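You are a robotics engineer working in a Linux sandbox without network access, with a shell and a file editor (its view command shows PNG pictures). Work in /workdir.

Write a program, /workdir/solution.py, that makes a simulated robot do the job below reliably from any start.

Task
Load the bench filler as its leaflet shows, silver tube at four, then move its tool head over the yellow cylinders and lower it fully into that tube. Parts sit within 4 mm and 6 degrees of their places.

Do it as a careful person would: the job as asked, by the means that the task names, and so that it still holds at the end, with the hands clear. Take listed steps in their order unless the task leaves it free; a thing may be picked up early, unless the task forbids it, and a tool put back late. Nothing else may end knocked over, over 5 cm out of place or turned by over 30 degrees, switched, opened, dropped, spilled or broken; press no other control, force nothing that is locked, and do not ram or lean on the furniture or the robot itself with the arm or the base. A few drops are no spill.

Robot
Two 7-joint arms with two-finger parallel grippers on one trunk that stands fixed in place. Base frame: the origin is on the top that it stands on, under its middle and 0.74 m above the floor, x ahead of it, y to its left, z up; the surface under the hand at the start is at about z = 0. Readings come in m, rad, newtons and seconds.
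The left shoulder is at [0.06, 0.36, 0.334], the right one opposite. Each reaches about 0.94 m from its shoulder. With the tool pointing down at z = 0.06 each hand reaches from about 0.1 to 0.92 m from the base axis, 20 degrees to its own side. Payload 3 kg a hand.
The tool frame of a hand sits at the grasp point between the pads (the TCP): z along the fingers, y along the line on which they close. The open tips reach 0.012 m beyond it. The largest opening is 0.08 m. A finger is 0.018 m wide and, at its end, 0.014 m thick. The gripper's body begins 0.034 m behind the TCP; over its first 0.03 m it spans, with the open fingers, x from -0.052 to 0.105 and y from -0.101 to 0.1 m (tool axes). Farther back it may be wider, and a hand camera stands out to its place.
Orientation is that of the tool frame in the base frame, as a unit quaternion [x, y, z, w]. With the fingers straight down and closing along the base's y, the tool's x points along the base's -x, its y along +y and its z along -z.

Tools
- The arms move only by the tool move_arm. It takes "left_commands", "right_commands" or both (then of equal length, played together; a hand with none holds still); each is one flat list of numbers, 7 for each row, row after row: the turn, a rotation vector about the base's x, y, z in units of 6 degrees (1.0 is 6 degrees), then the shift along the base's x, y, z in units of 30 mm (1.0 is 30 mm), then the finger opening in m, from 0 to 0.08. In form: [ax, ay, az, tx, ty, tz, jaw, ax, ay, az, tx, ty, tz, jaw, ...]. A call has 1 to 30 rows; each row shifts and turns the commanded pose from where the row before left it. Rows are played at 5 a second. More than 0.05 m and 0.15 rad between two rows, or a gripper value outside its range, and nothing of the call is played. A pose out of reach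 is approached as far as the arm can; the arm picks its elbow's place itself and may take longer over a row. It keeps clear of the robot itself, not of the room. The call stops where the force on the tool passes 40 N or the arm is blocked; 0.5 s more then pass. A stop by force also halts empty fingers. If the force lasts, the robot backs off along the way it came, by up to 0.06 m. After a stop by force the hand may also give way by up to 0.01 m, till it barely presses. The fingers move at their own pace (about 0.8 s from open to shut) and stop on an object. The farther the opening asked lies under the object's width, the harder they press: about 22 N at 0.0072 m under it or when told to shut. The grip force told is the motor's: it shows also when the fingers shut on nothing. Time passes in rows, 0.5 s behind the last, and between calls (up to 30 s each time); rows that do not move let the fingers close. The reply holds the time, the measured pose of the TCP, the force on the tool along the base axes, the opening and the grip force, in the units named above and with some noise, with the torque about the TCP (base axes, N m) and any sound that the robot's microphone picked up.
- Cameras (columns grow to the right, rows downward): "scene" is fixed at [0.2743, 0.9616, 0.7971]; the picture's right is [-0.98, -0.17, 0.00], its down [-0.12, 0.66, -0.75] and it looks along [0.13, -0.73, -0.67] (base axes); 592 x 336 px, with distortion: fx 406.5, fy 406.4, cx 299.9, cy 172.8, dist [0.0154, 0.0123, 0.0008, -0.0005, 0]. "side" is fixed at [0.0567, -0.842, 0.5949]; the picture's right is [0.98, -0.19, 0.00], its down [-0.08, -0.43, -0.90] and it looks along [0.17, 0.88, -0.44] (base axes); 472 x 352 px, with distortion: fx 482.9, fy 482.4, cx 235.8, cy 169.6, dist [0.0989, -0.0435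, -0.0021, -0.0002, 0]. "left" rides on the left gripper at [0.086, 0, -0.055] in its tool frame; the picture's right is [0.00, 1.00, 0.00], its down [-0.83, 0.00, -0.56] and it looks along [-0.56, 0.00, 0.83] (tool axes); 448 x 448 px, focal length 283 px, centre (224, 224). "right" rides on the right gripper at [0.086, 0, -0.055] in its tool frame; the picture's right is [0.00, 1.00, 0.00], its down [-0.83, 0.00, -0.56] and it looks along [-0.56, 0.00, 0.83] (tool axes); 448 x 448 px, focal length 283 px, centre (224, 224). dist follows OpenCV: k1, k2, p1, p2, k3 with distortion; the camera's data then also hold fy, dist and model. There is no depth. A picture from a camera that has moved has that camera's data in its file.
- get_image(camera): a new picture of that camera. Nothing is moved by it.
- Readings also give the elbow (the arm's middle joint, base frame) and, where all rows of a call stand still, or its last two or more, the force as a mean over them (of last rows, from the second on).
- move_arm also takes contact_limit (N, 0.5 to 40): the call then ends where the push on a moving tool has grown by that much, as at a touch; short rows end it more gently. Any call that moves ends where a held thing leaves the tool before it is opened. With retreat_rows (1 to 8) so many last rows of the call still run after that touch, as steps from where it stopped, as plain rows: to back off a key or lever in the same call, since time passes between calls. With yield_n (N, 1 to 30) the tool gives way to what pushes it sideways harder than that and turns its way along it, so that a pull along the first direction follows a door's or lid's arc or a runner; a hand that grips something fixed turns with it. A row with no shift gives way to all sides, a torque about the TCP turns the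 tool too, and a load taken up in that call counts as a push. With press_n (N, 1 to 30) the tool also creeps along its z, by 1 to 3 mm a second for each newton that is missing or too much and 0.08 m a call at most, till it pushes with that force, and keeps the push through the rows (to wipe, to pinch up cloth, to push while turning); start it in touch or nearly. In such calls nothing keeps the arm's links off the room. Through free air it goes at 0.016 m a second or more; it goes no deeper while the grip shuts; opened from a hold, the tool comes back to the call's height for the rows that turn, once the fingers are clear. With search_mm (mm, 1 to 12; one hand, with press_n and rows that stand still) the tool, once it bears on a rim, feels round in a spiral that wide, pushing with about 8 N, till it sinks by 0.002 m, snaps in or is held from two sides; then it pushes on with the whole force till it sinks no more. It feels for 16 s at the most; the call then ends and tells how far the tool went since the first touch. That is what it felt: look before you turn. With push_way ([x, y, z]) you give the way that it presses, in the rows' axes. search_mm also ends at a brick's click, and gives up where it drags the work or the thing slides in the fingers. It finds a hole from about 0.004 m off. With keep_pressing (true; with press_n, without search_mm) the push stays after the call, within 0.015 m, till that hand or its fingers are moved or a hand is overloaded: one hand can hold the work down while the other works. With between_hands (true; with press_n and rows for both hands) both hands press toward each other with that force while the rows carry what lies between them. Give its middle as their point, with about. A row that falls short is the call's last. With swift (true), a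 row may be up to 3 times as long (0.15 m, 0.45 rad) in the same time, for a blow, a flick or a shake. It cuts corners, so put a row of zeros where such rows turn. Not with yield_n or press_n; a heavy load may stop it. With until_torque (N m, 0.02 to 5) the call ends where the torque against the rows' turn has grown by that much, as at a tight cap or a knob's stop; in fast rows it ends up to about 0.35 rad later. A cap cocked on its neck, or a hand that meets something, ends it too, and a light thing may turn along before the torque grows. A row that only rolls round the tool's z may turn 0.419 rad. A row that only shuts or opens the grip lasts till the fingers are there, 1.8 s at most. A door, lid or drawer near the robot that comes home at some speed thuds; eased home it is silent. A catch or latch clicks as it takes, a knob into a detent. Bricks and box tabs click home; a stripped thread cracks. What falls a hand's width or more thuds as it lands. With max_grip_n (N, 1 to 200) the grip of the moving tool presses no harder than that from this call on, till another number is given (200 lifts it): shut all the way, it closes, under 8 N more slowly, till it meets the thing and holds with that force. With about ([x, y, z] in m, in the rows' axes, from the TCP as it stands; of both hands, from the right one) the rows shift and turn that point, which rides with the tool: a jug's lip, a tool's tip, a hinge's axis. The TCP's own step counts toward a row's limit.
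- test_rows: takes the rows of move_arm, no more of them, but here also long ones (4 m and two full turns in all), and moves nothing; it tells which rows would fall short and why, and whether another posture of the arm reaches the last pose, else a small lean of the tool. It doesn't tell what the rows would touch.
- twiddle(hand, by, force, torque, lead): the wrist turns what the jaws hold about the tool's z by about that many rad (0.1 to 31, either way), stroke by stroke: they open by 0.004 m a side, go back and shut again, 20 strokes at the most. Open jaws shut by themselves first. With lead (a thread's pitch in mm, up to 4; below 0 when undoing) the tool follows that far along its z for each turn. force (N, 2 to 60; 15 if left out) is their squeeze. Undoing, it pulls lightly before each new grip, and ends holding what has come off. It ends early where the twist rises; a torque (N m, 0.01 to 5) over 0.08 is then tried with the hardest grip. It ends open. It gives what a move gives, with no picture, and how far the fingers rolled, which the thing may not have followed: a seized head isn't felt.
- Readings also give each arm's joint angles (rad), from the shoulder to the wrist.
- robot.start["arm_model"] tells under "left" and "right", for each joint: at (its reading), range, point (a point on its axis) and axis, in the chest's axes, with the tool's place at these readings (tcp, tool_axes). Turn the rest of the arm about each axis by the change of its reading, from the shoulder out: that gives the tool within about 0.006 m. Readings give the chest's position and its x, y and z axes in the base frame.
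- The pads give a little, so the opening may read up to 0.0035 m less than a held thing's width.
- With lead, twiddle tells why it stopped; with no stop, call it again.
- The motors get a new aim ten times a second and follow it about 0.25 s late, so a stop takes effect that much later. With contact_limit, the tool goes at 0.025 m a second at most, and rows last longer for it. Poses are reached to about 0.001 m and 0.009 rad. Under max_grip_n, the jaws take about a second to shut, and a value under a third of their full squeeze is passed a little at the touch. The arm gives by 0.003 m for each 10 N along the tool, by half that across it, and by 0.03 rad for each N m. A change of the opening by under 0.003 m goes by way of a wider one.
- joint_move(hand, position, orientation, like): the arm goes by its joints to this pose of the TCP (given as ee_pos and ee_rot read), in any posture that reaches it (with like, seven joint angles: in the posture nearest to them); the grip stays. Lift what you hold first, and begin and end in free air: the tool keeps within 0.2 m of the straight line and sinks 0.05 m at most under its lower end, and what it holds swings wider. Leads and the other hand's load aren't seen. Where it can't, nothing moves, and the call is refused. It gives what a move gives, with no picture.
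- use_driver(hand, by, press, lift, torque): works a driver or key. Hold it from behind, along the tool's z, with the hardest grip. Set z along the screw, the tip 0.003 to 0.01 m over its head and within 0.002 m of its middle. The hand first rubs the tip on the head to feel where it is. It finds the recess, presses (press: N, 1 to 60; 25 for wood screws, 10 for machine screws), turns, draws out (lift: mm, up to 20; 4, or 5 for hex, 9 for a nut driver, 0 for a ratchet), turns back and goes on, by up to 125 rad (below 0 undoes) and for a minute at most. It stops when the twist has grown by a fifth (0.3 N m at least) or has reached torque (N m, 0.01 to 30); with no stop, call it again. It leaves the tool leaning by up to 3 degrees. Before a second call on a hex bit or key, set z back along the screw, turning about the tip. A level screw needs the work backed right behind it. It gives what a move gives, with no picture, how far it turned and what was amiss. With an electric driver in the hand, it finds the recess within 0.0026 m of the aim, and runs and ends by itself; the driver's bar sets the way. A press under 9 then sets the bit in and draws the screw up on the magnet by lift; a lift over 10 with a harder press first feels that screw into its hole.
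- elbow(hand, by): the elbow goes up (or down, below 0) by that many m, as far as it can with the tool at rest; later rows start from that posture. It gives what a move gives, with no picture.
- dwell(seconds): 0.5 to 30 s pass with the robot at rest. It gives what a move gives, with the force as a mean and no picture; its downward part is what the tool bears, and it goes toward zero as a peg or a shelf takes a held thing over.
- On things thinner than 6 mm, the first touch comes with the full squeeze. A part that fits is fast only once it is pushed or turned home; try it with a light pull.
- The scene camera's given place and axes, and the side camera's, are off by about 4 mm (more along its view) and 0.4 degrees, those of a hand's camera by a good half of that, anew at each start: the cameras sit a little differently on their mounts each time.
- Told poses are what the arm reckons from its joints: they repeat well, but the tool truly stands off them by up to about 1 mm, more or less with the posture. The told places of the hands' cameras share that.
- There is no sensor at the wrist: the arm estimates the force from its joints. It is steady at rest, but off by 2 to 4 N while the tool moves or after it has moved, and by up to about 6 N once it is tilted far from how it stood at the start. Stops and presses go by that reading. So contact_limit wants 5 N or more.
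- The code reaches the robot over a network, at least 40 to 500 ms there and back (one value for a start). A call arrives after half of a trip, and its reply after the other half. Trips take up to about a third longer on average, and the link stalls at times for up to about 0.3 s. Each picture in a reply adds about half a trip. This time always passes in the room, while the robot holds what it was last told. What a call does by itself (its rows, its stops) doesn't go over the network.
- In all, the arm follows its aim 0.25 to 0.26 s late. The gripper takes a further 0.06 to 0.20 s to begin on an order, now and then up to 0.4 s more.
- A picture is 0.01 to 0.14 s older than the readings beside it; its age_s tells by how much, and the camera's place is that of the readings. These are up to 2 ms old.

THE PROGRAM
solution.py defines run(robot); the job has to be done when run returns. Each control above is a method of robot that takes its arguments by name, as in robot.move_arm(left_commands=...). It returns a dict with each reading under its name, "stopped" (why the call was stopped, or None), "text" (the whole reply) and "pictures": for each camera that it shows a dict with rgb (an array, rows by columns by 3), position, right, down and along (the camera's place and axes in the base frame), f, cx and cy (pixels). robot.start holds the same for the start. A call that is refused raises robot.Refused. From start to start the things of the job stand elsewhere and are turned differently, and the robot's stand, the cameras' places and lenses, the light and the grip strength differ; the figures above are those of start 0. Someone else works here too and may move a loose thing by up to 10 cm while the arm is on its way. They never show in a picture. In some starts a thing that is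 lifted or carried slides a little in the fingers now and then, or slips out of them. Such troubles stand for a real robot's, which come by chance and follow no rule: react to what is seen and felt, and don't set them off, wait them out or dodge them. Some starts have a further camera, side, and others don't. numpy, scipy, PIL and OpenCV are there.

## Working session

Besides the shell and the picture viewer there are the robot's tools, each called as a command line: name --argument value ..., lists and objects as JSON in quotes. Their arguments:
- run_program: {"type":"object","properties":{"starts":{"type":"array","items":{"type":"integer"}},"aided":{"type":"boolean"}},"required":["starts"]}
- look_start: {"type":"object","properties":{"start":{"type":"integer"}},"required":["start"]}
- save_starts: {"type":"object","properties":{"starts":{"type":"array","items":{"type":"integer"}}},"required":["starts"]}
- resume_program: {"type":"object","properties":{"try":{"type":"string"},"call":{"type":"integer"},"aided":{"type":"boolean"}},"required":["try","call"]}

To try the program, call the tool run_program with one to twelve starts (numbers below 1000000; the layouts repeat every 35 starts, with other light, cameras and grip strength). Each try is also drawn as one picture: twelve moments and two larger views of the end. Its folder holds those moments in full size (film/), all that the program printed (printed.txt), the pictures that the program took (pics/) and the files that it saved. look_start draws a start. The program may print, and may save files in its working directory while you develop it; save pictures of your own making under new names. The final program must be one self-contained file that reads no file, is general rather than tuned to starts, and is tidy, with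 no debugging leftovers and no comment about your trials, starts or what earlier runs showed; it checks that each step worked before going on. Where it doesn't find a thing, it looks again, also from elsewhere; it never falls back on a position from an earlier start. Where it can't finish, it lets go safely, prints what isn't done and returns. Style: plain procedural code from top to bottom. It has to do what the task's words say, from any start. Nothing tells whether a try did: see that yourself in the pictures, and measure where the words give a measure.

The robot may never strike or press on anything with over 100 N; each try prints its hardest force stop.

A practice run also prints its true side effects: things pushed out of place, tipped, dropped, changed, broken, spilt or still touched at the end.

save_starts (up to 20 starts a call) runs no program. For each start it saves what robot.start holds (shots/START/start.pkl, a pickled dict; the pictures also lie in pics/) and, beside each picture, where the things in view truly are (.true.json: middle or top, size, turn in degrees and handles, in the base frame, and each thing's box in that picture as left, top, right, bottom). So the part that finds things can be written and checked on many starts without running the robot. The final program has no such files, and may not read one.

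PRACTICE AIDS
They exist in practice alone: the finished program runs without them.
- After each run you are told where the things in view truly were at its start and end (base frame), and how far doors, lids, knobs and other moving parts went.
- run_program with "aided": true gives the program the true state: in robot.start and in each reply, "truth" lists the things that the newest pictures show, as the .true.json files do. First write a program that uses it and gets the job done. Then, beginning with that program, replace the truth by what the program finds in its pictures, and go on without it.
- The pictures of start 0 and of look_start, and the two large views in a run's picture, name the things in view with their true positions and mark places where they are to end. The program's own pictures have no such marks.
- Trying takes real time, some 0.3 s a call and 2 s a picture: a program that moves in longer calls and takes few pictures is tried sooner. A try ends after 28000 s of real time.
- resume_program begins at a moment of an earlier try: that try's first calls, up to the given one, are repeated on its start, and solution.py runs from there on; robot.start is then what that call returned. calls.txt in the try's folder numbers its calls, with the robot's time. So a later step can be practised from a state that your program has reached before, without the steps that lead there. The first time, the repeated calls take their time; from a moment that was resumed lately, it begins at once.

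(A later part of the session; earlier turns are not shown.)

```bash
cd /workdir && cat src/f_find.py
```

```text
# ---------------------------------------------------------------- finding the parts

HEIGHT = {"holder": HOLDER_HEIGHT, "tube": TUBE_HEIGHT}
INSIDE = {"holder": lathe((0.022, 0.008), (0.015, 0.03), (0.015, 0.045), (0.015, 0.06))[::5],
          "tube": lathe(*[(0.005, z) for z in np.linspace(0.01, 0.11, 11)])[::10]}
LYING = {"holder": frame(UP * 0.025, turn(1, np.pi / 2 + 0.09)) @ frame(-UP * HOLDER_HEIGHT / 2),
         "tube": frame(UP * TUBE_RADIUS, turn(1, np.pi / 2)) @ frame(-UP * TUBE_HEIGHT / 2)}
FLOORS = {"rack": RACK_TOP, "tray": NEST_RIM, "strip": NEST_FLOOR, "plate": PLATE_TOP}
LIKELY, SURE, CERTAIN = 0.4, 0.48, 0.7
DULLEST_SILVER, GLOSSY, BRIGHTEST_BLACK = 0.62, 0.7, 0.77
END_FOR_END = frame(UP * TUBE_HEIGHT, turn(0, np.pi))

# For each way that a part may rest: how far it may be off a guess, and its score's handicap.
STATES = {"seated": ([0.001, 0.001, 2e-5, 0.002, 0.002, 0.01], 0.0),
          "standing": ([0.008, 0.008, 5e-5, 0.001, 0.001, 0.3], 0.08),
          "lying": ([0.008, 0.008, 1e-4, 0.002, 0.002, 0.3], 0.12),
          "free": ([0.008, 0.008, 0.008, 0.2, 0.2, 0.2], 0.22)}

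# For a held part: its shape, how far it may be off, and by how much equal fits may differ.
HELD = {"holder": ("holder", [0.004, 0.0007, 0.005, 0.015, 0.1, 0.05], 0.0),
        "tube": ("held tube", [0.001, 0.0005, 0.005, 0.008, 0.1, 0.05], 0.08)}
SLIGHT_SWINGS = (0, -0.05, 0.05, -0.13, 0.13, -0.28, 0.28)
WIDE_SWINGS = np.outer(np.arange(0.4, 1.7, 0.14), (-1, 1)).ravel()

# The room that a tube takes in a picture, with its nearest shadow.
HALO = lathe(*[(TUBE_RADIUS + 0.003, z) for z in np.linspace(-0.003, TUBE_HEIGHT + 0.003, 12)])[::3]


def parts_of(job, kind):
    return [part for part in job["parts"] if part["kind"] == kind]


def is_known(job, part):
    return any(other is part for other in job["parts"])


def forget(job, part):
    job["parts"] = [other for other in job["parts"] if other is not part]
    job["last seen"] = middle_of(part["kind"], part["pose"])
    log("  forget", part["kind"], part["name"], job["last seen"])  #DBG


def middle_of(kind, pose):
    return apply(pose, UP * HEIGHT[kind] / 2)


def seat(filler, kind, nest):
    return filler @ frame((0, NEST_Y[nest], NEST_FLOOR + BORE_FLOOR * (kind == "tube")))


def rack_slots(job):
    return [job["filler"] @ frame((RACK_X + k * RACK_PITCH, RACK_Y, RACK_FLOOR))
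            for k in range(-2, 3)]


def sockets(job, kind):
    """All places that are made for a part to stand in."""
    return [seat(job["filler"], kind, nest) for nest in NEST_Y] + rack_slots(job) * (kind == "tube")


def aligned(kind, target, pose):
    """The target, turned about its axis as near to the pose as the part's symmetry allows."""
    rot = target[:3, :3].T @ pose[:3, :3]
    spin = np.arctan2(rot[1, 0] - rot[0, 1], rot[0, 0] + rot[1, 1])
    if kind == "holder":
        spin = np.round(spin / (np.pi / 2)) * np.pi / 2
    return target @ frame(rot=turn(2, spin))


def nests_for(part):
    return [nest for nest in NEST_Y
            if part["kind"] == "holder" or part["silver"] == (nest == SILVER_NEST)]


def seated_at(job, part):
    """The nest in which a part sits as it should, or None."""
    for nest in nests_for(part):
        place = aligned(part["kind"], seat(job["filler"], part["kind"], nest), part["pose"])
        shift, swing = difference(place, part["pose"])
        if length(shift[:2]) < 0.0045 and abs(shift[2]) < 0.002 and length(swing) < 0.07:
            return nest
    return None


def loose(job, kind):
    return [part for part in parts_of(job, kind) if seated_at(job, part) is None]


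def unfilled(job, kind):
    return sorted(set(NEST_Y) - {seated_at(job, part) for part in parts_of(job, kind)})


def part_at(job, kind, pose):
    """The known part that takes up a place, or None."""
    for part in parts_of(job, kind):
        if distance(part_solids(part)[0], middle_of(kind, pose)) < 0.35 * WIDTH[kind]:
            return part
    return None


def in_front(job, views, points, without=()):
    """The solids that may hide some of a part near the points."""
    lines = np.array([np.linspace(view["pose"][:3, 3], points, 25, axis=-2) for view in views])
    return [solid for solid in scenery(job, ["leaflets' room", "hoses' room", *without])
            if np.any(distance(solid, lines) < np.linspace(0.02, 0.09, 25))]


def shows(view, kind, pose, solids, share):
    """Whether a part would lie within the picture, with that share of it unhidden."""
    points = apply(pose, INSIDE[kind])
    return (in_picture(view, project(view, points)).all()
            and visible(view, points, solids).mean() > share)


def end_on(view, kind, pose):
    """Whether a tube is seen so nearly along its axis that its outline tells little."""
    sight = unit(view["pose"][:3, 3] - middle_of(kind, pose))
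    return kind == "tube" and abs(sight @ pose[:3, 2]) > 0.955


def shine(views, pose, solids):
    """The brightness of a tube's side against that of its surroundings."""
    light = []
    for view in views:
        side = unit(apply(inverse(pose), view["pose"][:3, 3]) * [1, 1, 0]) * TUBE_RADIUS
        points = apply(pose, np.vstack([turn(2, (-0.6, 0, 0.6)) @ side + UP * z
                                        for z in np.linspace(0.008, 0.105, 14)]))
        pixels = project(view, points[visible(view, points, solids)])
        light += list(sample(view["light"], pixels) / view["white"])
    return np.median(light or [0])


def on_table(job, point):
    return -0.14 < point[0] < WALL_X + 0.02 and -1.1 < apply(inverse(job["filler"]), point)[1] < 0.85


def floor_at(job, point):
    """The height of the table under a point, or of the rack, tray or plate that stands there."""
    solids, low = filler_solids(job), point * [1, 1, 0] + UP * 0.004
    return next((top for name, top in FLOORS.items() if distance(solids[name], low) < 0), 0.0)


def over_floor(job, view, pixel, height):
    """The first point on a line of sight that is no more than a height over the floor there."""
    for floor in FLOORS.values():
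        point = on_level(view, pixel, floor + height)
        if floor_at(job, point) >= floor:
            return point
    return on_level(view, pixel, height)


def unrest(kind, pose, solids):
    """By how far a part would be sunk into something, or be unborne on one side of its middle."""
    body = part_balls(kind, pose)
    gap = np.min([body[:, 2]] + [distance(s, body[:, :3]) for s in solids], axis=0) - body[:, 3]
    along = (body[:, :2] - middle_of(kind, pose)[:2]) @ unit(pose[:2, 2])
    return max(-0.004 - gap.min(), gap[along > -0.015].min(), gap[along < 0.015].min())


def shoulder(view, pose, solids):
    """How much more the gloss breaks at a tube's shoulder than near its foot, from -1 to 1."""
    side = turn(2, np.linspace(-1, 1, 9)) @ unit(apply(inverse(pose), view["pose"][:3, 3]) * [1, 1, 0])
    heights = np.arange(0.083, 0.104, 0.0015)
    points = apply(pose, 0.012 * side + np.array([heights, TUBE_HEIGHT - heights])[..., None, None] * UP)
    light = sample(view["light"], project(view, points))
    breaks = np.abs(light[:, 2:] - light[:, :-2]).mean(axis=2).max(axis=1) + 0.01
    top, foot = np.where([visible(view, row[::4, 4], solids).all() for row in points], breaks, 0.05)
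    return np.clip(np.log(top / foot), -1, 1)


def judge(views, kind, guess, state, solids):
    """A part near a guess, as far off it as its state allows, with a score of up to 1."""
    spread, handicap = STATES[state]
    middle = middle_of(kind, guess)
    reach = max((spread[0] + 0.003) * views[0]["f"] / length(middle - views[0]["pose"][:3, 3]), 5)
    shape = "sunk holder" if (kind, state) == ("holder", "seated") else kind
    if kind == "tube" and state != "seated" and shine(views, guess, solids) > GLOSSY:
        shape = "glossy tube"
    pose, share = fit(views, shape, guess, spread, solids, (*np.geomspace(reach, 4, 4), 3, 3),
                      inverse(guess) @ frame(middle))
    inside = apply(pose, INSIDE[kind])
    yellow = np.concatenate([sample(view["yellow"], project(view, inside[visible(view, inside, solids)]))
                             for view in views]) > HUE + 0.07
    share *= np.sum(yellow == (kind == "holder")) / max(len(yellow), 0.3 * len(inside))
    if state != "seated":
        share *= (min(1, 0.6 + 0.5 * len(yellow) / len(inside))
                  - np.interp(unrest(kind, pose, solids), (0.002, 0.01), (0, 0.4)))
    if kind == "tube":
        share += 0.1 * np.mean([shoulder(view, pose, solids) for view in views])
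    return {"kind": kind, "pose": pose, "state": state, "score": share - handicap / len(views) ** 0.5}


def best_of(views, kind, guesses, solids):
    """The part that fits best of (pose, state) guesses; a good fit spares the unlikelier states."""
    best = None
    for guess, state in sorted(guesses, key=lambda guess: STATES[guess[1]][1]):
        if not best or state == best["state"] or best["score"] < 1 - 1.7 * STATES[state][1] / len(views) ** 0.5:
            part = judge(views, kind, guess, state, solids)
            if not best or part["score"] > best["score"]:
                best = part
    return best


def locate(job, views, kind, guesses, solids):
    """The part that fits the pictures best at the place of some guesses."""
    near = [(socket, "seated") for socket in sockets(job, kind)
            if length(middle_of(kind, socket) - middle_of(kind, guesses[0][0])) < 0.03]
    part = best_of(views, kind, near + [guess for guess in guesses if guess[1] != "seated"], solids)
    middle = middle_of(kind, part["pose"])
    flat = frame((*middle[:2], floor_at(job, middle)),
                 turn(2, np.arctan2(part["pose"][1, 2], part["pose"][0, 2]))) @ LYING[kind]
    if abs(tilt(part["pose"]) - tilt(flat)) < 0.1 and abs(middle - middle_of(kind, flat))[2] < 0.004:
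        part.update(pose=flat, state="lying")
    if part["score"] > 0.3: log("  locate", kind, len(views), part["state"], "%.2f" % part["score"], against(kind, part["pose"]))  #DBG
    return part


def laid(kind, middle, heading, lean):
    """The pose of a part whose axis leans from the upright toward a heading."""
    return frame(middle, turn(2, heading) @ turn(1, lean)) @ frame(-UP * HEIGHT[kind] / 2)


def paint(image, view, points, value):
    """Fills the piece of the image that points span."""
    if len(points):
        cv2.fillConvexPoly(image, cv2.convexHull(project(view, points).astype(np.int32)), value)


def is_new(job, kind, pose):
    """Whether no part is known at a place, and none has been sought there in vain."""
    return not part_at(job, kind, pose) and all(length(middle_of(kind, pose) - place) > 0.005
                                                for place in job["disproved"])


def holder_poses(job, view, pixel):
    """The (pose, state) guesses for a holder whose middle is seen at a pixel."""
    return [(laid("holder", over_floor(job, view, pixel, height), heading, lean), state)
            for state, lean, height, headings in (("standing", 0, 0.035, (0, 30, 60)),
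                                                  ("lying", 1.66, 0.025, range(0, 360, 30)),
                                                  ("free", 0.15, 0.035, range(0, 360, 90)),
                                                  ("free", 1.57, 0.025, range(0, 360, 30)),
                                                  ("free", 0.7, 0.035, range(0, 360, 45)))
            for heading in np.radians(headings)]


def holder_guesses(job, view):
    """The guesses for each yellow patch that no known holder accounts for."""
    mask = np.uint8(ndimage.binary_fill_holes(view["yellow"] > HUE + 0.07))
    for _ in range(8):
        for part, corners in itertools.product(parts_of(job, "holder"), HOLDER_PIECES):
            paint(mask, view, apply(part["pose"], corners * [1.1, 1.1, 1]), 0)
        depth = cv2.distanceTransform(np.pad(mask, 1), cv2.DIST_L2, 5)[1:-1, 1:-1]
        pixel = peaks_of(cv2.GaussianBlur(depth, (0, 0), 3), 3, 1)[0]
        point = on_level(view, pixel, HOLDER_HEIGHT / 2)
        radius = depth[pixel[1], pixel[0]]
        if radius < 5:
            return
        cv2.circle(mask, pixel.tolist(), int(1.5 * radius), 0, -1)
        if radius * length(point - view["pose"][:3, 3]) / view["f"] > 0.015 and on_table(job, point):
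            yield holder_poses(job, view, pixel)


def find_holders(job, view):
    """Adds the holders that the picture shows and that are not known yet."""
    for guesses in holder_guesses(job, view):
        solids = in_front(job, [view], middle_of("holder", guesses[0][0]))
        guesses = [(pose, state) for pose, state in guesses
                   if not part_at(job, "holder", pose) and shows(view, "holder", pose, solids, 0.3)]
        part = guesses and locate(job, [view], "holder", guesses, solids)
        if (part and part["score"] > SURE and is_new(job, "holder", part["pose"])
                and shows(view, "holder", part["pose"], solids, 0.3)):
            job["parts"].append({**part, "name": next(job["names"]), "views": []})


def compared(view, before):
    """The view with what has changed since an earlier one from there: above 0 where it has."""
    corners = block((100, 350), (200, 400), [0])[:, :2]
    warp = cv2.getPerspectiveTransform(np.float32(corners),
                                       np.float32(project(view, on_level(before, corners, 0.03))))
    old = cv2.warpPerspective(before["colour"], warp, view["light"].shape[::-1],
                              borderMode=cv2.BORDER_REPLICATE)
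    exposure = np.median(view["colour"] / (old + 1e-3))
    old, new = np.minimum([old * exposure, view["colour"]], min(exposure, 1) * np.sqrt(2))
    change = np.maximum(new - cv2.dilate(old, None), cv2.erode(old, None) - new).max(axis=2)
    change = np.log(np.maximum(cv2.GaussianBlur(np.maximum(change, 0), (0, 0), 2.5), 0.02) / 0.04)
    return {**view, "change": change}


def unexplained(job, view):
    """The view without the changes at places where a known tube is or was."""
    change, bare = view["change"].copy(), {**job, "parts": parts_of(job, "holder")}
    for pose in rack_slots(job) + [tube["pose"] for tube in parts_of(job, "tube")]:
        points = apply(pose, HALO)
        covered = hidden(view["pose"][:3, 3], points, in_front(bare, [view], middle_of("tube", pose)))
        paint(change, view, points[~covered], 0)
    return {**view, "change": change}


def novelty(views, points, solids):
    """For each point, how strongly the pictures tell that a tube has come to lie round it."""
    flat = points.reshape(-1, 3)
    room = np.min([flat[:, 2]] + [distance(solid, flat) for solid in solids], axis=0)
    change = sum(sample(view["change"], project(view, flat)) * visible(view, flat, solids)
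                 for view in views)
    return (change - 300 * np.clip(TUBE_RADIUS - 0.002 - room, 0, 0.015)).reshape(points.shape[:-1])


def trace(job, views, middle, solids):
    """The middle and the axis of the tube-long line near a point along which most has changed."""
    axis, random = np.zeros(3), job["random"]
    for swing, along, aside in ((1, 0.05, 0), (0.3, 0.025, 0.005), (0.15, 0.012, 0.003), (0.06, 0.006, 0.002)):
        axes = unit(axis + random.normal(0, swing, (400, 3)))
        middles = middle + axes * random.uniform(-along, along, (400, 1)) + random.normal(0, aside, (400, 3))
        lines = np.linspace(middles - 0.052 * axes, middles + 0.052 * axes, 9)
        best = np.argmax(novelty(views, lines, solids).sum(axis=0))
        middle, axis = middles[best], axes[best]
    return middle, axis


def tube_poses(job, view, middle, axis):
    """The (pose, state) guesses that look about like a tube with this middle and this axis."""
    sight, pixel = unit(middle - view["pose"][:3, 3]), project(view, middle)
    low, level = over_floor(job, view, pixel, TUBE_RADIUS), np.cross(np.cross(axis, sight), UP)
    tries = [(middle, axis, "free"), (middle, -axis, "free"), (low, level, "lying"), (low, -level, "lying"),
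             (over_floor(job, view, pixel, TUBE_HEIGHT / 2), UP, "standing")]
    return [(laid("tube", point, np.arctan2(y, x), np.arctan2(np.hypot(x, y), z)), state)
            for point, (x, y, z), state in tries]


def tube_places(job, views):
    """(middle, axis, is a socket) where a tube may be: free sockets, then where most has changed."""
    for socket in sockets(job, "tube")[::-1]:
        if not part_at(job, "tube", socket):
            yield middle_of("tube", socket), UP, True
    views = [unexplained(job, view) for view in views]
    seeds = np.vstack([on_level(view, peaks, height) for view in views
                       for peaks in [peaks_of(view["change"], 11, 20)]
                       for height in np.arange(TUBE_RADIUS, 0.16, 0.006)])
    promise = novelty(views, seeds, in_front(job, views, seeds[::40]))
    for _ in range(10):
        if promise.max() > 0.5:
            seed = seeds[np.argmax(promise)]
            middle, axis = trace(job, views, seed, in_front(job, views, seed))
            line = np.linspace(middle - axis * TUBE_HEIGHT / 2, middle + axis * TUBE_HEIGHT / 2, 12)
            promise[length(seeds[:, None] - np.vstack([line, seed])).min(axis=1) < 0.025] = 0
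            yield middle, axis, False


def tube_at(job, views, middle, axis, is_socket):
    """The tube that fits best at a place, in the pictures that show it most plainly, or None."""
    def plainness(view):
        sight = middle - view["pose"][:3, 3]
        share = visible(view, middle + np.outer(np.linspace(-0.05, 0.05, 12), axis), solids).mean()
        return share * (0.3 + length(np.cross(unit(sight), axis))) / length(sight)

    solids = in_front(job, views, middle)
    views = [view for view in sorted(views, key=plainness, reverse=True)[:4] if plainness(view) > 0.5]
    if not views:
        return None
    guesses = tube_poses(job, views[0], middle, axis)
    tube = locate(job, views, "tube", guesses[:1] if is_socket else guesses, solids)
    for along in ([0], (-0.02, -0.01, 0.01, 0.02)):
        if tube["state"] != "seated" and 0.3 < tube["score"] < 0.88:
            middle, axis = middle_of("tube", tube["pose"]), tube["pose"][:3, 2]
            guesses = [guess for shift in along for guess in tube_poses(job, views[0], middle + shift * axis, axis)
                       if shift == 0 or guess[1] == tube["state"]]
            tube = max(tube, locate(job, views, "tube", guesses, solids), key=lambda tube: tube["score"])
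    return {**tube, "views": views, "shine": shine(views, tube["pose"], solids)}


def find_tubes(job, views):
    """Adds the missing tubes that the lookouts' pictures show; returns whether all are certain."""
    shades, found = [tube["silver"] for tube in parts_of(job, "tube")], []
    least = DULLEST_SILVER if shades.count(False) == len(NEST_Y) - 1 else 0
    most = BRIGHTEST_BLACK if any(shades) else np.inf
    while len(shades + found) < len(NEST_Y):
        tubes = []
        for tube in filter(None, (tube_at(job, views, *place) for place in tube_places(job, views))):
            if tube["score"] > LIKELY and is_new(job, "tube", tube["pose"]):
                tube.update(name=next(job["names"]), silver=False)
                tube["score"] -= 0.2 * (not least < tube["shine"] < most)
                tubes.append(tube)
                if tube["score"] > CERTAIN:
                    break
        if not tubes:
            break
        found.append(max(tubes, key=lambda tube: tube["score"]))
        job["parts"].append(found[-1])
    complete = len(shades + found) == len(NEST_Y)
    if found and not any(shades):
        brightest = max(found, key=lambda tube: min(tube["shine"], 0.85) + 0.1 * tube["score"])
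        brightest["silver"] = bool(complete or brightest["shine"] > BRIGHTEST_BLACK)
    for t in found: log("  FOUND", t["name"], t["state"], len(t["views"]), "%.2f shine %.2f" % (t["score"], t["shine"]), t["silver"], middle_of("tube", t["pose"]))  #DBG
    return complete and all(tube["score"] > CERTAIN and len(tube["views"]) > 1 for tube in found)


def review(job, view, parts):
    """Measures anew those of the parts that should be in plain view, or forgets them."""
    for part in parts:
        kind, pose, state = part["kind"], part["pose"], part["state"]
        views = [view] + part["views"] * (state != "seated")
        solids = in_front(job, views, middle_of(kind, pose), [part["name"]])
        if not shows(view, kind, pose, solids, 0.45):
            continue
        if state == "seated" and seated_at(job, part):
            log("  check", kind, seated_at(job, part), "%.2f" % judge(views, kind, pose, state, solids)["score"])  #DBG
            if judge(views, kind, pose, state, solids)["score"] > LIKELY:
                continue
        guesses = [(pose, state), (pose, "free")]
        if kind == "holder":
            guesses += holder_poses(job, view, project(view, middle_of(kind, pose)))
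        elif len(views) > 1:
            guesses.append((pose @ END_FOR_END, state))
        found = locate(job, views, kind, guesses, solids)
        if found["score"] > (SURE if len(views) == 1 else LIKELY):
            part.update(found)
        else:
            forget(job, part)
            job["disproved"].append(job["last seen"])


def fit_held(job, view, kind, pose, tcp):
    """A held part's pose, where it may have slid or swung between the pads, and if it is clear.

    Of fits that are about as good, the one that assumes the least swing is taken. A tube whose
    outline fits nowhere points roughly at the camera.
    """
    def swung(swing, slide=0.0):
        return shifted(nudged(pads, [0, 0, 0, 0, swing, 0]), -UP * slide) @ inverse(pivot)

    shape, spread, as_good = HELD[kind]
    axes = np.column_stack([np.cross(tcp[:3, 1], pose[:3, 2]), tcp[:3, 1], pose[:3, 2]])
    pads = frame(tcp[:3, 3], Rotation.from_matrix(axes).as_matrix())
    solids, pivot = in_front(job, [view], middle_of(kind, pose)), inverse(pose) @ pads
    fits = [fit([view], shape, pose, [2e-4, 2e-4, 0.002, 0.002, 0.002, 0.01], solids, (6, 4, 3, 3), pivot)]
    for swings in [SLIGHT_SWINGS] + [WIDE_SWINGS] * (kind == "tube"):
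        fits += [fit([view], shape, swung(swing, slide), spread, solids, (16, 11, 7, 4, 3, 3), pivot)
                 for slide in (0, 0.006, 0.014) for swing in swings]
        best = max(share for _, share in fits)
        if best > CERTAIN:
            break
    found = fits[0][0] if fits[0][1] > best - as_good else next(f for f, share in fits if share > best - 0.02)
    log("  held share %.2f" % best, "change", *[v.round(1) for v in np.array(difference(pose, found)) * [[1000], [57.3]]], against(kind, found))  #DBG
    if kind == "tube" and (best < 0.51 or end_on(view, kind, found)):
        x, _, z = apply(inverse(pads), view["pose"][:3, 3])
        log("UNCLEAR")  #DBG
        return swung(np.arctan(x / z)), False
    return found if best > 0.4 else pose, True
```

```bash
cd /workdir && grep -v " jm \|locate\|look " runs/027_start30/log.txt | cut -c1-220 | sed -n 1,140p | grep -n "CARRY\|PUSH\|TEXT\|REFUSED\|STEP\|no route\|forget" | head -80
```

```text
1:[2 3 p-1] STEP finding the filler
12:[28 44 p5] STEP setting the yellow holders into the nests
13:[39 63 p8] CARRY holder 2 left cost 2.75 [0.2435 0.0158 0.058 ] [-0.32  0.12 -0.94] to [0.3592 0.4468 0.016 ] [ 1.32  0.13 -0.3   2.56  0.36  0.77  0.37]
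15:[47 78 p9]   forget holder 2 [0.2437 0.0163 0.035 ]
17:[49 82 p9] REFUSED joint_move it found no way there; nothing moved
18:[51 86 p9] REFUSED joint_move it found no way there; nothing moved
24:[62 101 p11] TEXT move_arm stopped in row 5 (left hand): the force on the tool changed by as much as was asked; the commanded pose now lies on the row's line, as far along as the tool got ["stopped in row 5 (left hand): 
26:[66 105 p12] CARRY holder 1 left cost 2.18 [0.3654 0.031  0.058 ] [-0.    0.34 -0.94] to [0.3593 0.3708 0.016 ] [ 0.5   0.27  0.38  2.36 -0.42  0.86 -0.35]
28:[76 126 p13]   forget holder 1 [0.3661 0.0311 0.035 ]
35:[89 149 p15] TEXT move_arm stopped in row 5 (left hand): the force on the tool changed by as much as was asked; the commanded pose now lies on the row's line, as far along as the tool got ["stopped in row 5 (left hand): 
37:[93 154 p16] CARRY holder 0 right cost 1.83 [ 0.3723 -0.1245  0.058 ] [ 0.02 -0.34 -0.94] to [0.3595 0.2948 0.016 ] [ 1.07  0.11 -0.35  2.6  -0.37  0.69 -0.59]
39:[104 174 p17]   forget holder 0 [ 0.3729 -0.1253  0.035 ]
47:[119 193 p20] CARRY holder 4 right cost 1.67 [ 0.1467 -0.1257  0.058 ] [-0.39 -0.31 -0.87] to [0.3597 0.2188 0.016 ] [ 1.   -0.11  0.1   2.87  0.29  0.88  0.19]
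49:[127 208 p21]   forget holder 4 [ 0.1467 -0.1258  0.035 ]
57:[142 228 p24] PUSH holder left cost -1.48 [0.4603 0.0139 0.0392] [ 0.66  0.38 -0.64] [-0.0001  0.04   -0.    ] [ 1.84  0.67 -0.94  2.31 -0.78  0.51 -0.89]
58:[151 255 p25] TEXT move_arm stopped in row 5 (left hand): the force on the tool changed by as much as was asked; the commanded pose now lies on the row's line, as far along as the tool got ["stopped in row 5 (left hand):
59:[153 257 p25]   forget holder 3 [0.4647 0.0956 0.035 ]
60:[157 263 p26] PUSH holder right cost -0.97 [0.4643 0.0183 0.0407] [ 0.17  0.3  -0.94] [-0.0001  0.04   -0.    ] [0.4  0.39 0.32 2.41 0.03 0.03 1.18]
61:[165 284 p27] TEXT move_arm stopped in row 4 (right hand): the force on the tool changed by as much as was asked; the commanded pose now lies on the row's line, as far along as the tool got ["stopped in row 4 (right hand
62:[167 286 p27]   forget holder 5 [0.4646 0.1041 0.035 ]
63:[171 292 p28] PUSH holder left cost -0.65 [0.4648 0.0194 0.0407] [ 0.17  0.3  -0.94] [-0.0001  0.04   -0.    ] [ 0.46  0.4   0.31  2.19 -0.68  0.78  0.78]
64:[180 314 p29] TEXT move_arm stopped in row 4 (left hand): the force on the tool changed by as much as was asked; the commanded pose now lies on the row's line, as far along as the tool got ["stopped in row 4 (left hand):
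65:[182 316 p29]   forget holder 6 [0.4656 0.1041 0.035 ]
66:[186 322 p30] PUSH holder right cost -0.24 [0.4652 0.0199 0.0407] [ 0.17  0.3  -0.94] [-0.0001  0.04   -0.    ] [ 1.02  0.39 -0.17  2.32  0.96  0.15  0.46]
67:[194 343 p31] TEXT move_arm stopped in row 4 (right hand): the force on the tool changed by as much as was asked; the commanded pose now lies on the row's line, as far along as the tool got ["stopped in row 4 (right hand
68:[196 346 p31]   forget holder 7 [0.467  0.1049 0.0331]
69:[201 352 p32] PUSH holder left cost 0.25 [0.4594 0.0207 0.0392] [ 0.66  0.38 -0.64] [-0.0001  0.04   -0.    ] [ 1.07  0.41 -0.17  2.27 -1.27  0.84 -0.63]
70:[210 375 p33] TEXT move_arm stopped in row 4 (left hand): the force on the tool changed by as much as was asked; the commanded pose now lies on the row's line, as far along as the tool got ["stopped in row 4 (left hand):
71:[212 378 p33]   forget holder 8 [0.4675 0.1046 0.035 ]
72:[222 391 p36] PUSH holder right cost 0.34 [0.4662 0.0205 0.0407] [ 0.17  0.3  -0.94] [-0.0001  0.04   -0.    ] [ 0.14  0.45  0.49  2.36 -0.64  0.07  1.7 ]
73:[230 412 p37] TEXT move_arm stopped in row 4 (right hand): the force on the tool changed by as much as was asked; the commanded pose now lies on the row's line, as far along as the tool got ["stopped in row 4 (right hand
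74:[232 414 p37]   forget holder 9 [0.4674 0.1056 0.035 ]
75:[242 428 p40] PUSH holder left cost 1.48 [0.4601 0.0219 0.0398] [ 0.56  0.32 -0.77] [-0.0001  0.03   -0.    ] [ 2.    0.81 -1.09  2.39 -0.01  0.32  1.61]
76:[251 452 p41] TEXT move_arm stopped in row 5 (left hand): the force on the tool changed by as much as was asked; the commanded pose now lies on the row's line, as far along as the tool got ["stopped in row 5 (left hand):
77:[253 454 p41]   forget holder 10 [0.4682 0.0949 0.035 ]
78:[257 460 p42] PUSH holder right cost 0.92 [0.4617 0.0264 0.0401] [ 0.53  0.24 -0.81] [-0.0001  0.04   -0.    ] [ 1.12  0.47 -0.44  2.14 -2.2   0.02 -1.12]
79:[266 484 p43] TEXT move_arm stopped in row 3 (right hand): the force on the tool changed by as much as was asked; the commanded pose now lies on the row's line, as far along as the tool got ["stopped in row 3 (right hand
80:[268 486 p43]   forget holder 11 [0.47   0.1069 0.035 ]
81:[273 494 p44] PUSH holder left cost 1.42 [0.4706 0.0224 0.0527] [ 0.17  0.3  -0.94] [-0.0001  0.05   -0.    ] [-0.18  0.63  0.99  2.15 -1.06  1.06  0.97]
82:[282 516 p45] TEXT move_arm stopped in row 5 (left hand): the force on the tool changed by as much as was asked; the commanded pose now lies on the row's line, as far along as the tool got ["stopped in row 5 (left hand):
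83:[284 518 p45]   forget holder 12 [0.4704 0.1169 0.035 ]
84:[288 524 p46] PUSH holder right cost 2.09 [0.471  0.0229 0.0527] [ 0.17  0.3  -0.94] [-0.0001  0.05   -0.    ] [0.76 0.36 0.06 2.35 0.61 0.11 0.73]
85:[296 543 p47] TEXT move_arm stopped in row 5 (right hand): the force on the tool changed by as much as was asked; the commanded pose now lies on the row's line, as far along as the tool got ["stopped in row 5 (right hand
86:[298 546 p47]   forget holder 13 [0.4718 0.1179 0.035 ]
87:[302 551 p48] PUSH holder right cost 3.62 [0.473  0.0249 0.0477] [ 0.17  0.3  -0.94] [-0.0001  0.04   -0.    ] [ 0.1   0.46  0.53  2.34 -0.63  0.11  1.69]
88:[309 566 p49] TEXT move_arm stopped in row 5 (right hand): the force on the tool changed by as much as was asked; the commanded pose now lies on the row's line, as far along as the tool got ["stopped in row 5 (right hand
89:[311 569 p49]   forget holder 14 [0.4737 0.1098 0.035 ]
90:[321 582 p52] PUSH holder right cost 3.68 [0.4667 0.0302 0.0401] [ 0.53  0.24 -0.81] [-0.0001  0.03   -0.    ] [ 1.57  0.65 -0.62  2.06  2.38 -0.05 -2.2 ]
91:[328 600 p53] TEXT move_arm stopped in row 6 (right hand): the force on the tool changed by as much as was asked; the commanded pose now lies on the row's line, as far along as the tool got ["stopped in row 6 (right hand
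92:[330 603 p53]   forget holder 15 [0.4753 0.0996 0.035 ]
```

```bash
cd /workdir && ls runs/027_start30 runs/027_start30/film; cat runs/027_start30/printed.txt | head; ls runs/027_start30/pics | tail -5
```

```text
runs/027_start30:
K.pkl
P.pkl
calls.txt
film
film.png
log.txt
pics
printed.txt
solution.py

runs/027_start30/film:
00_0s.png
01_23s.png
02_59s.png
03_82s.png
04_105s.png
05_151s.png
06_188s.png
07_270s.png
08_336s.png
09_420s.png
10_581s.png
11_635s.png
Not done: setting the yellow holders into the nests; setting the tubes into the holders; sliding the head to four; lowering the head into the silver tube
385_right.png
389_right.json
389_right.png
392_right.json
392_right.png
```

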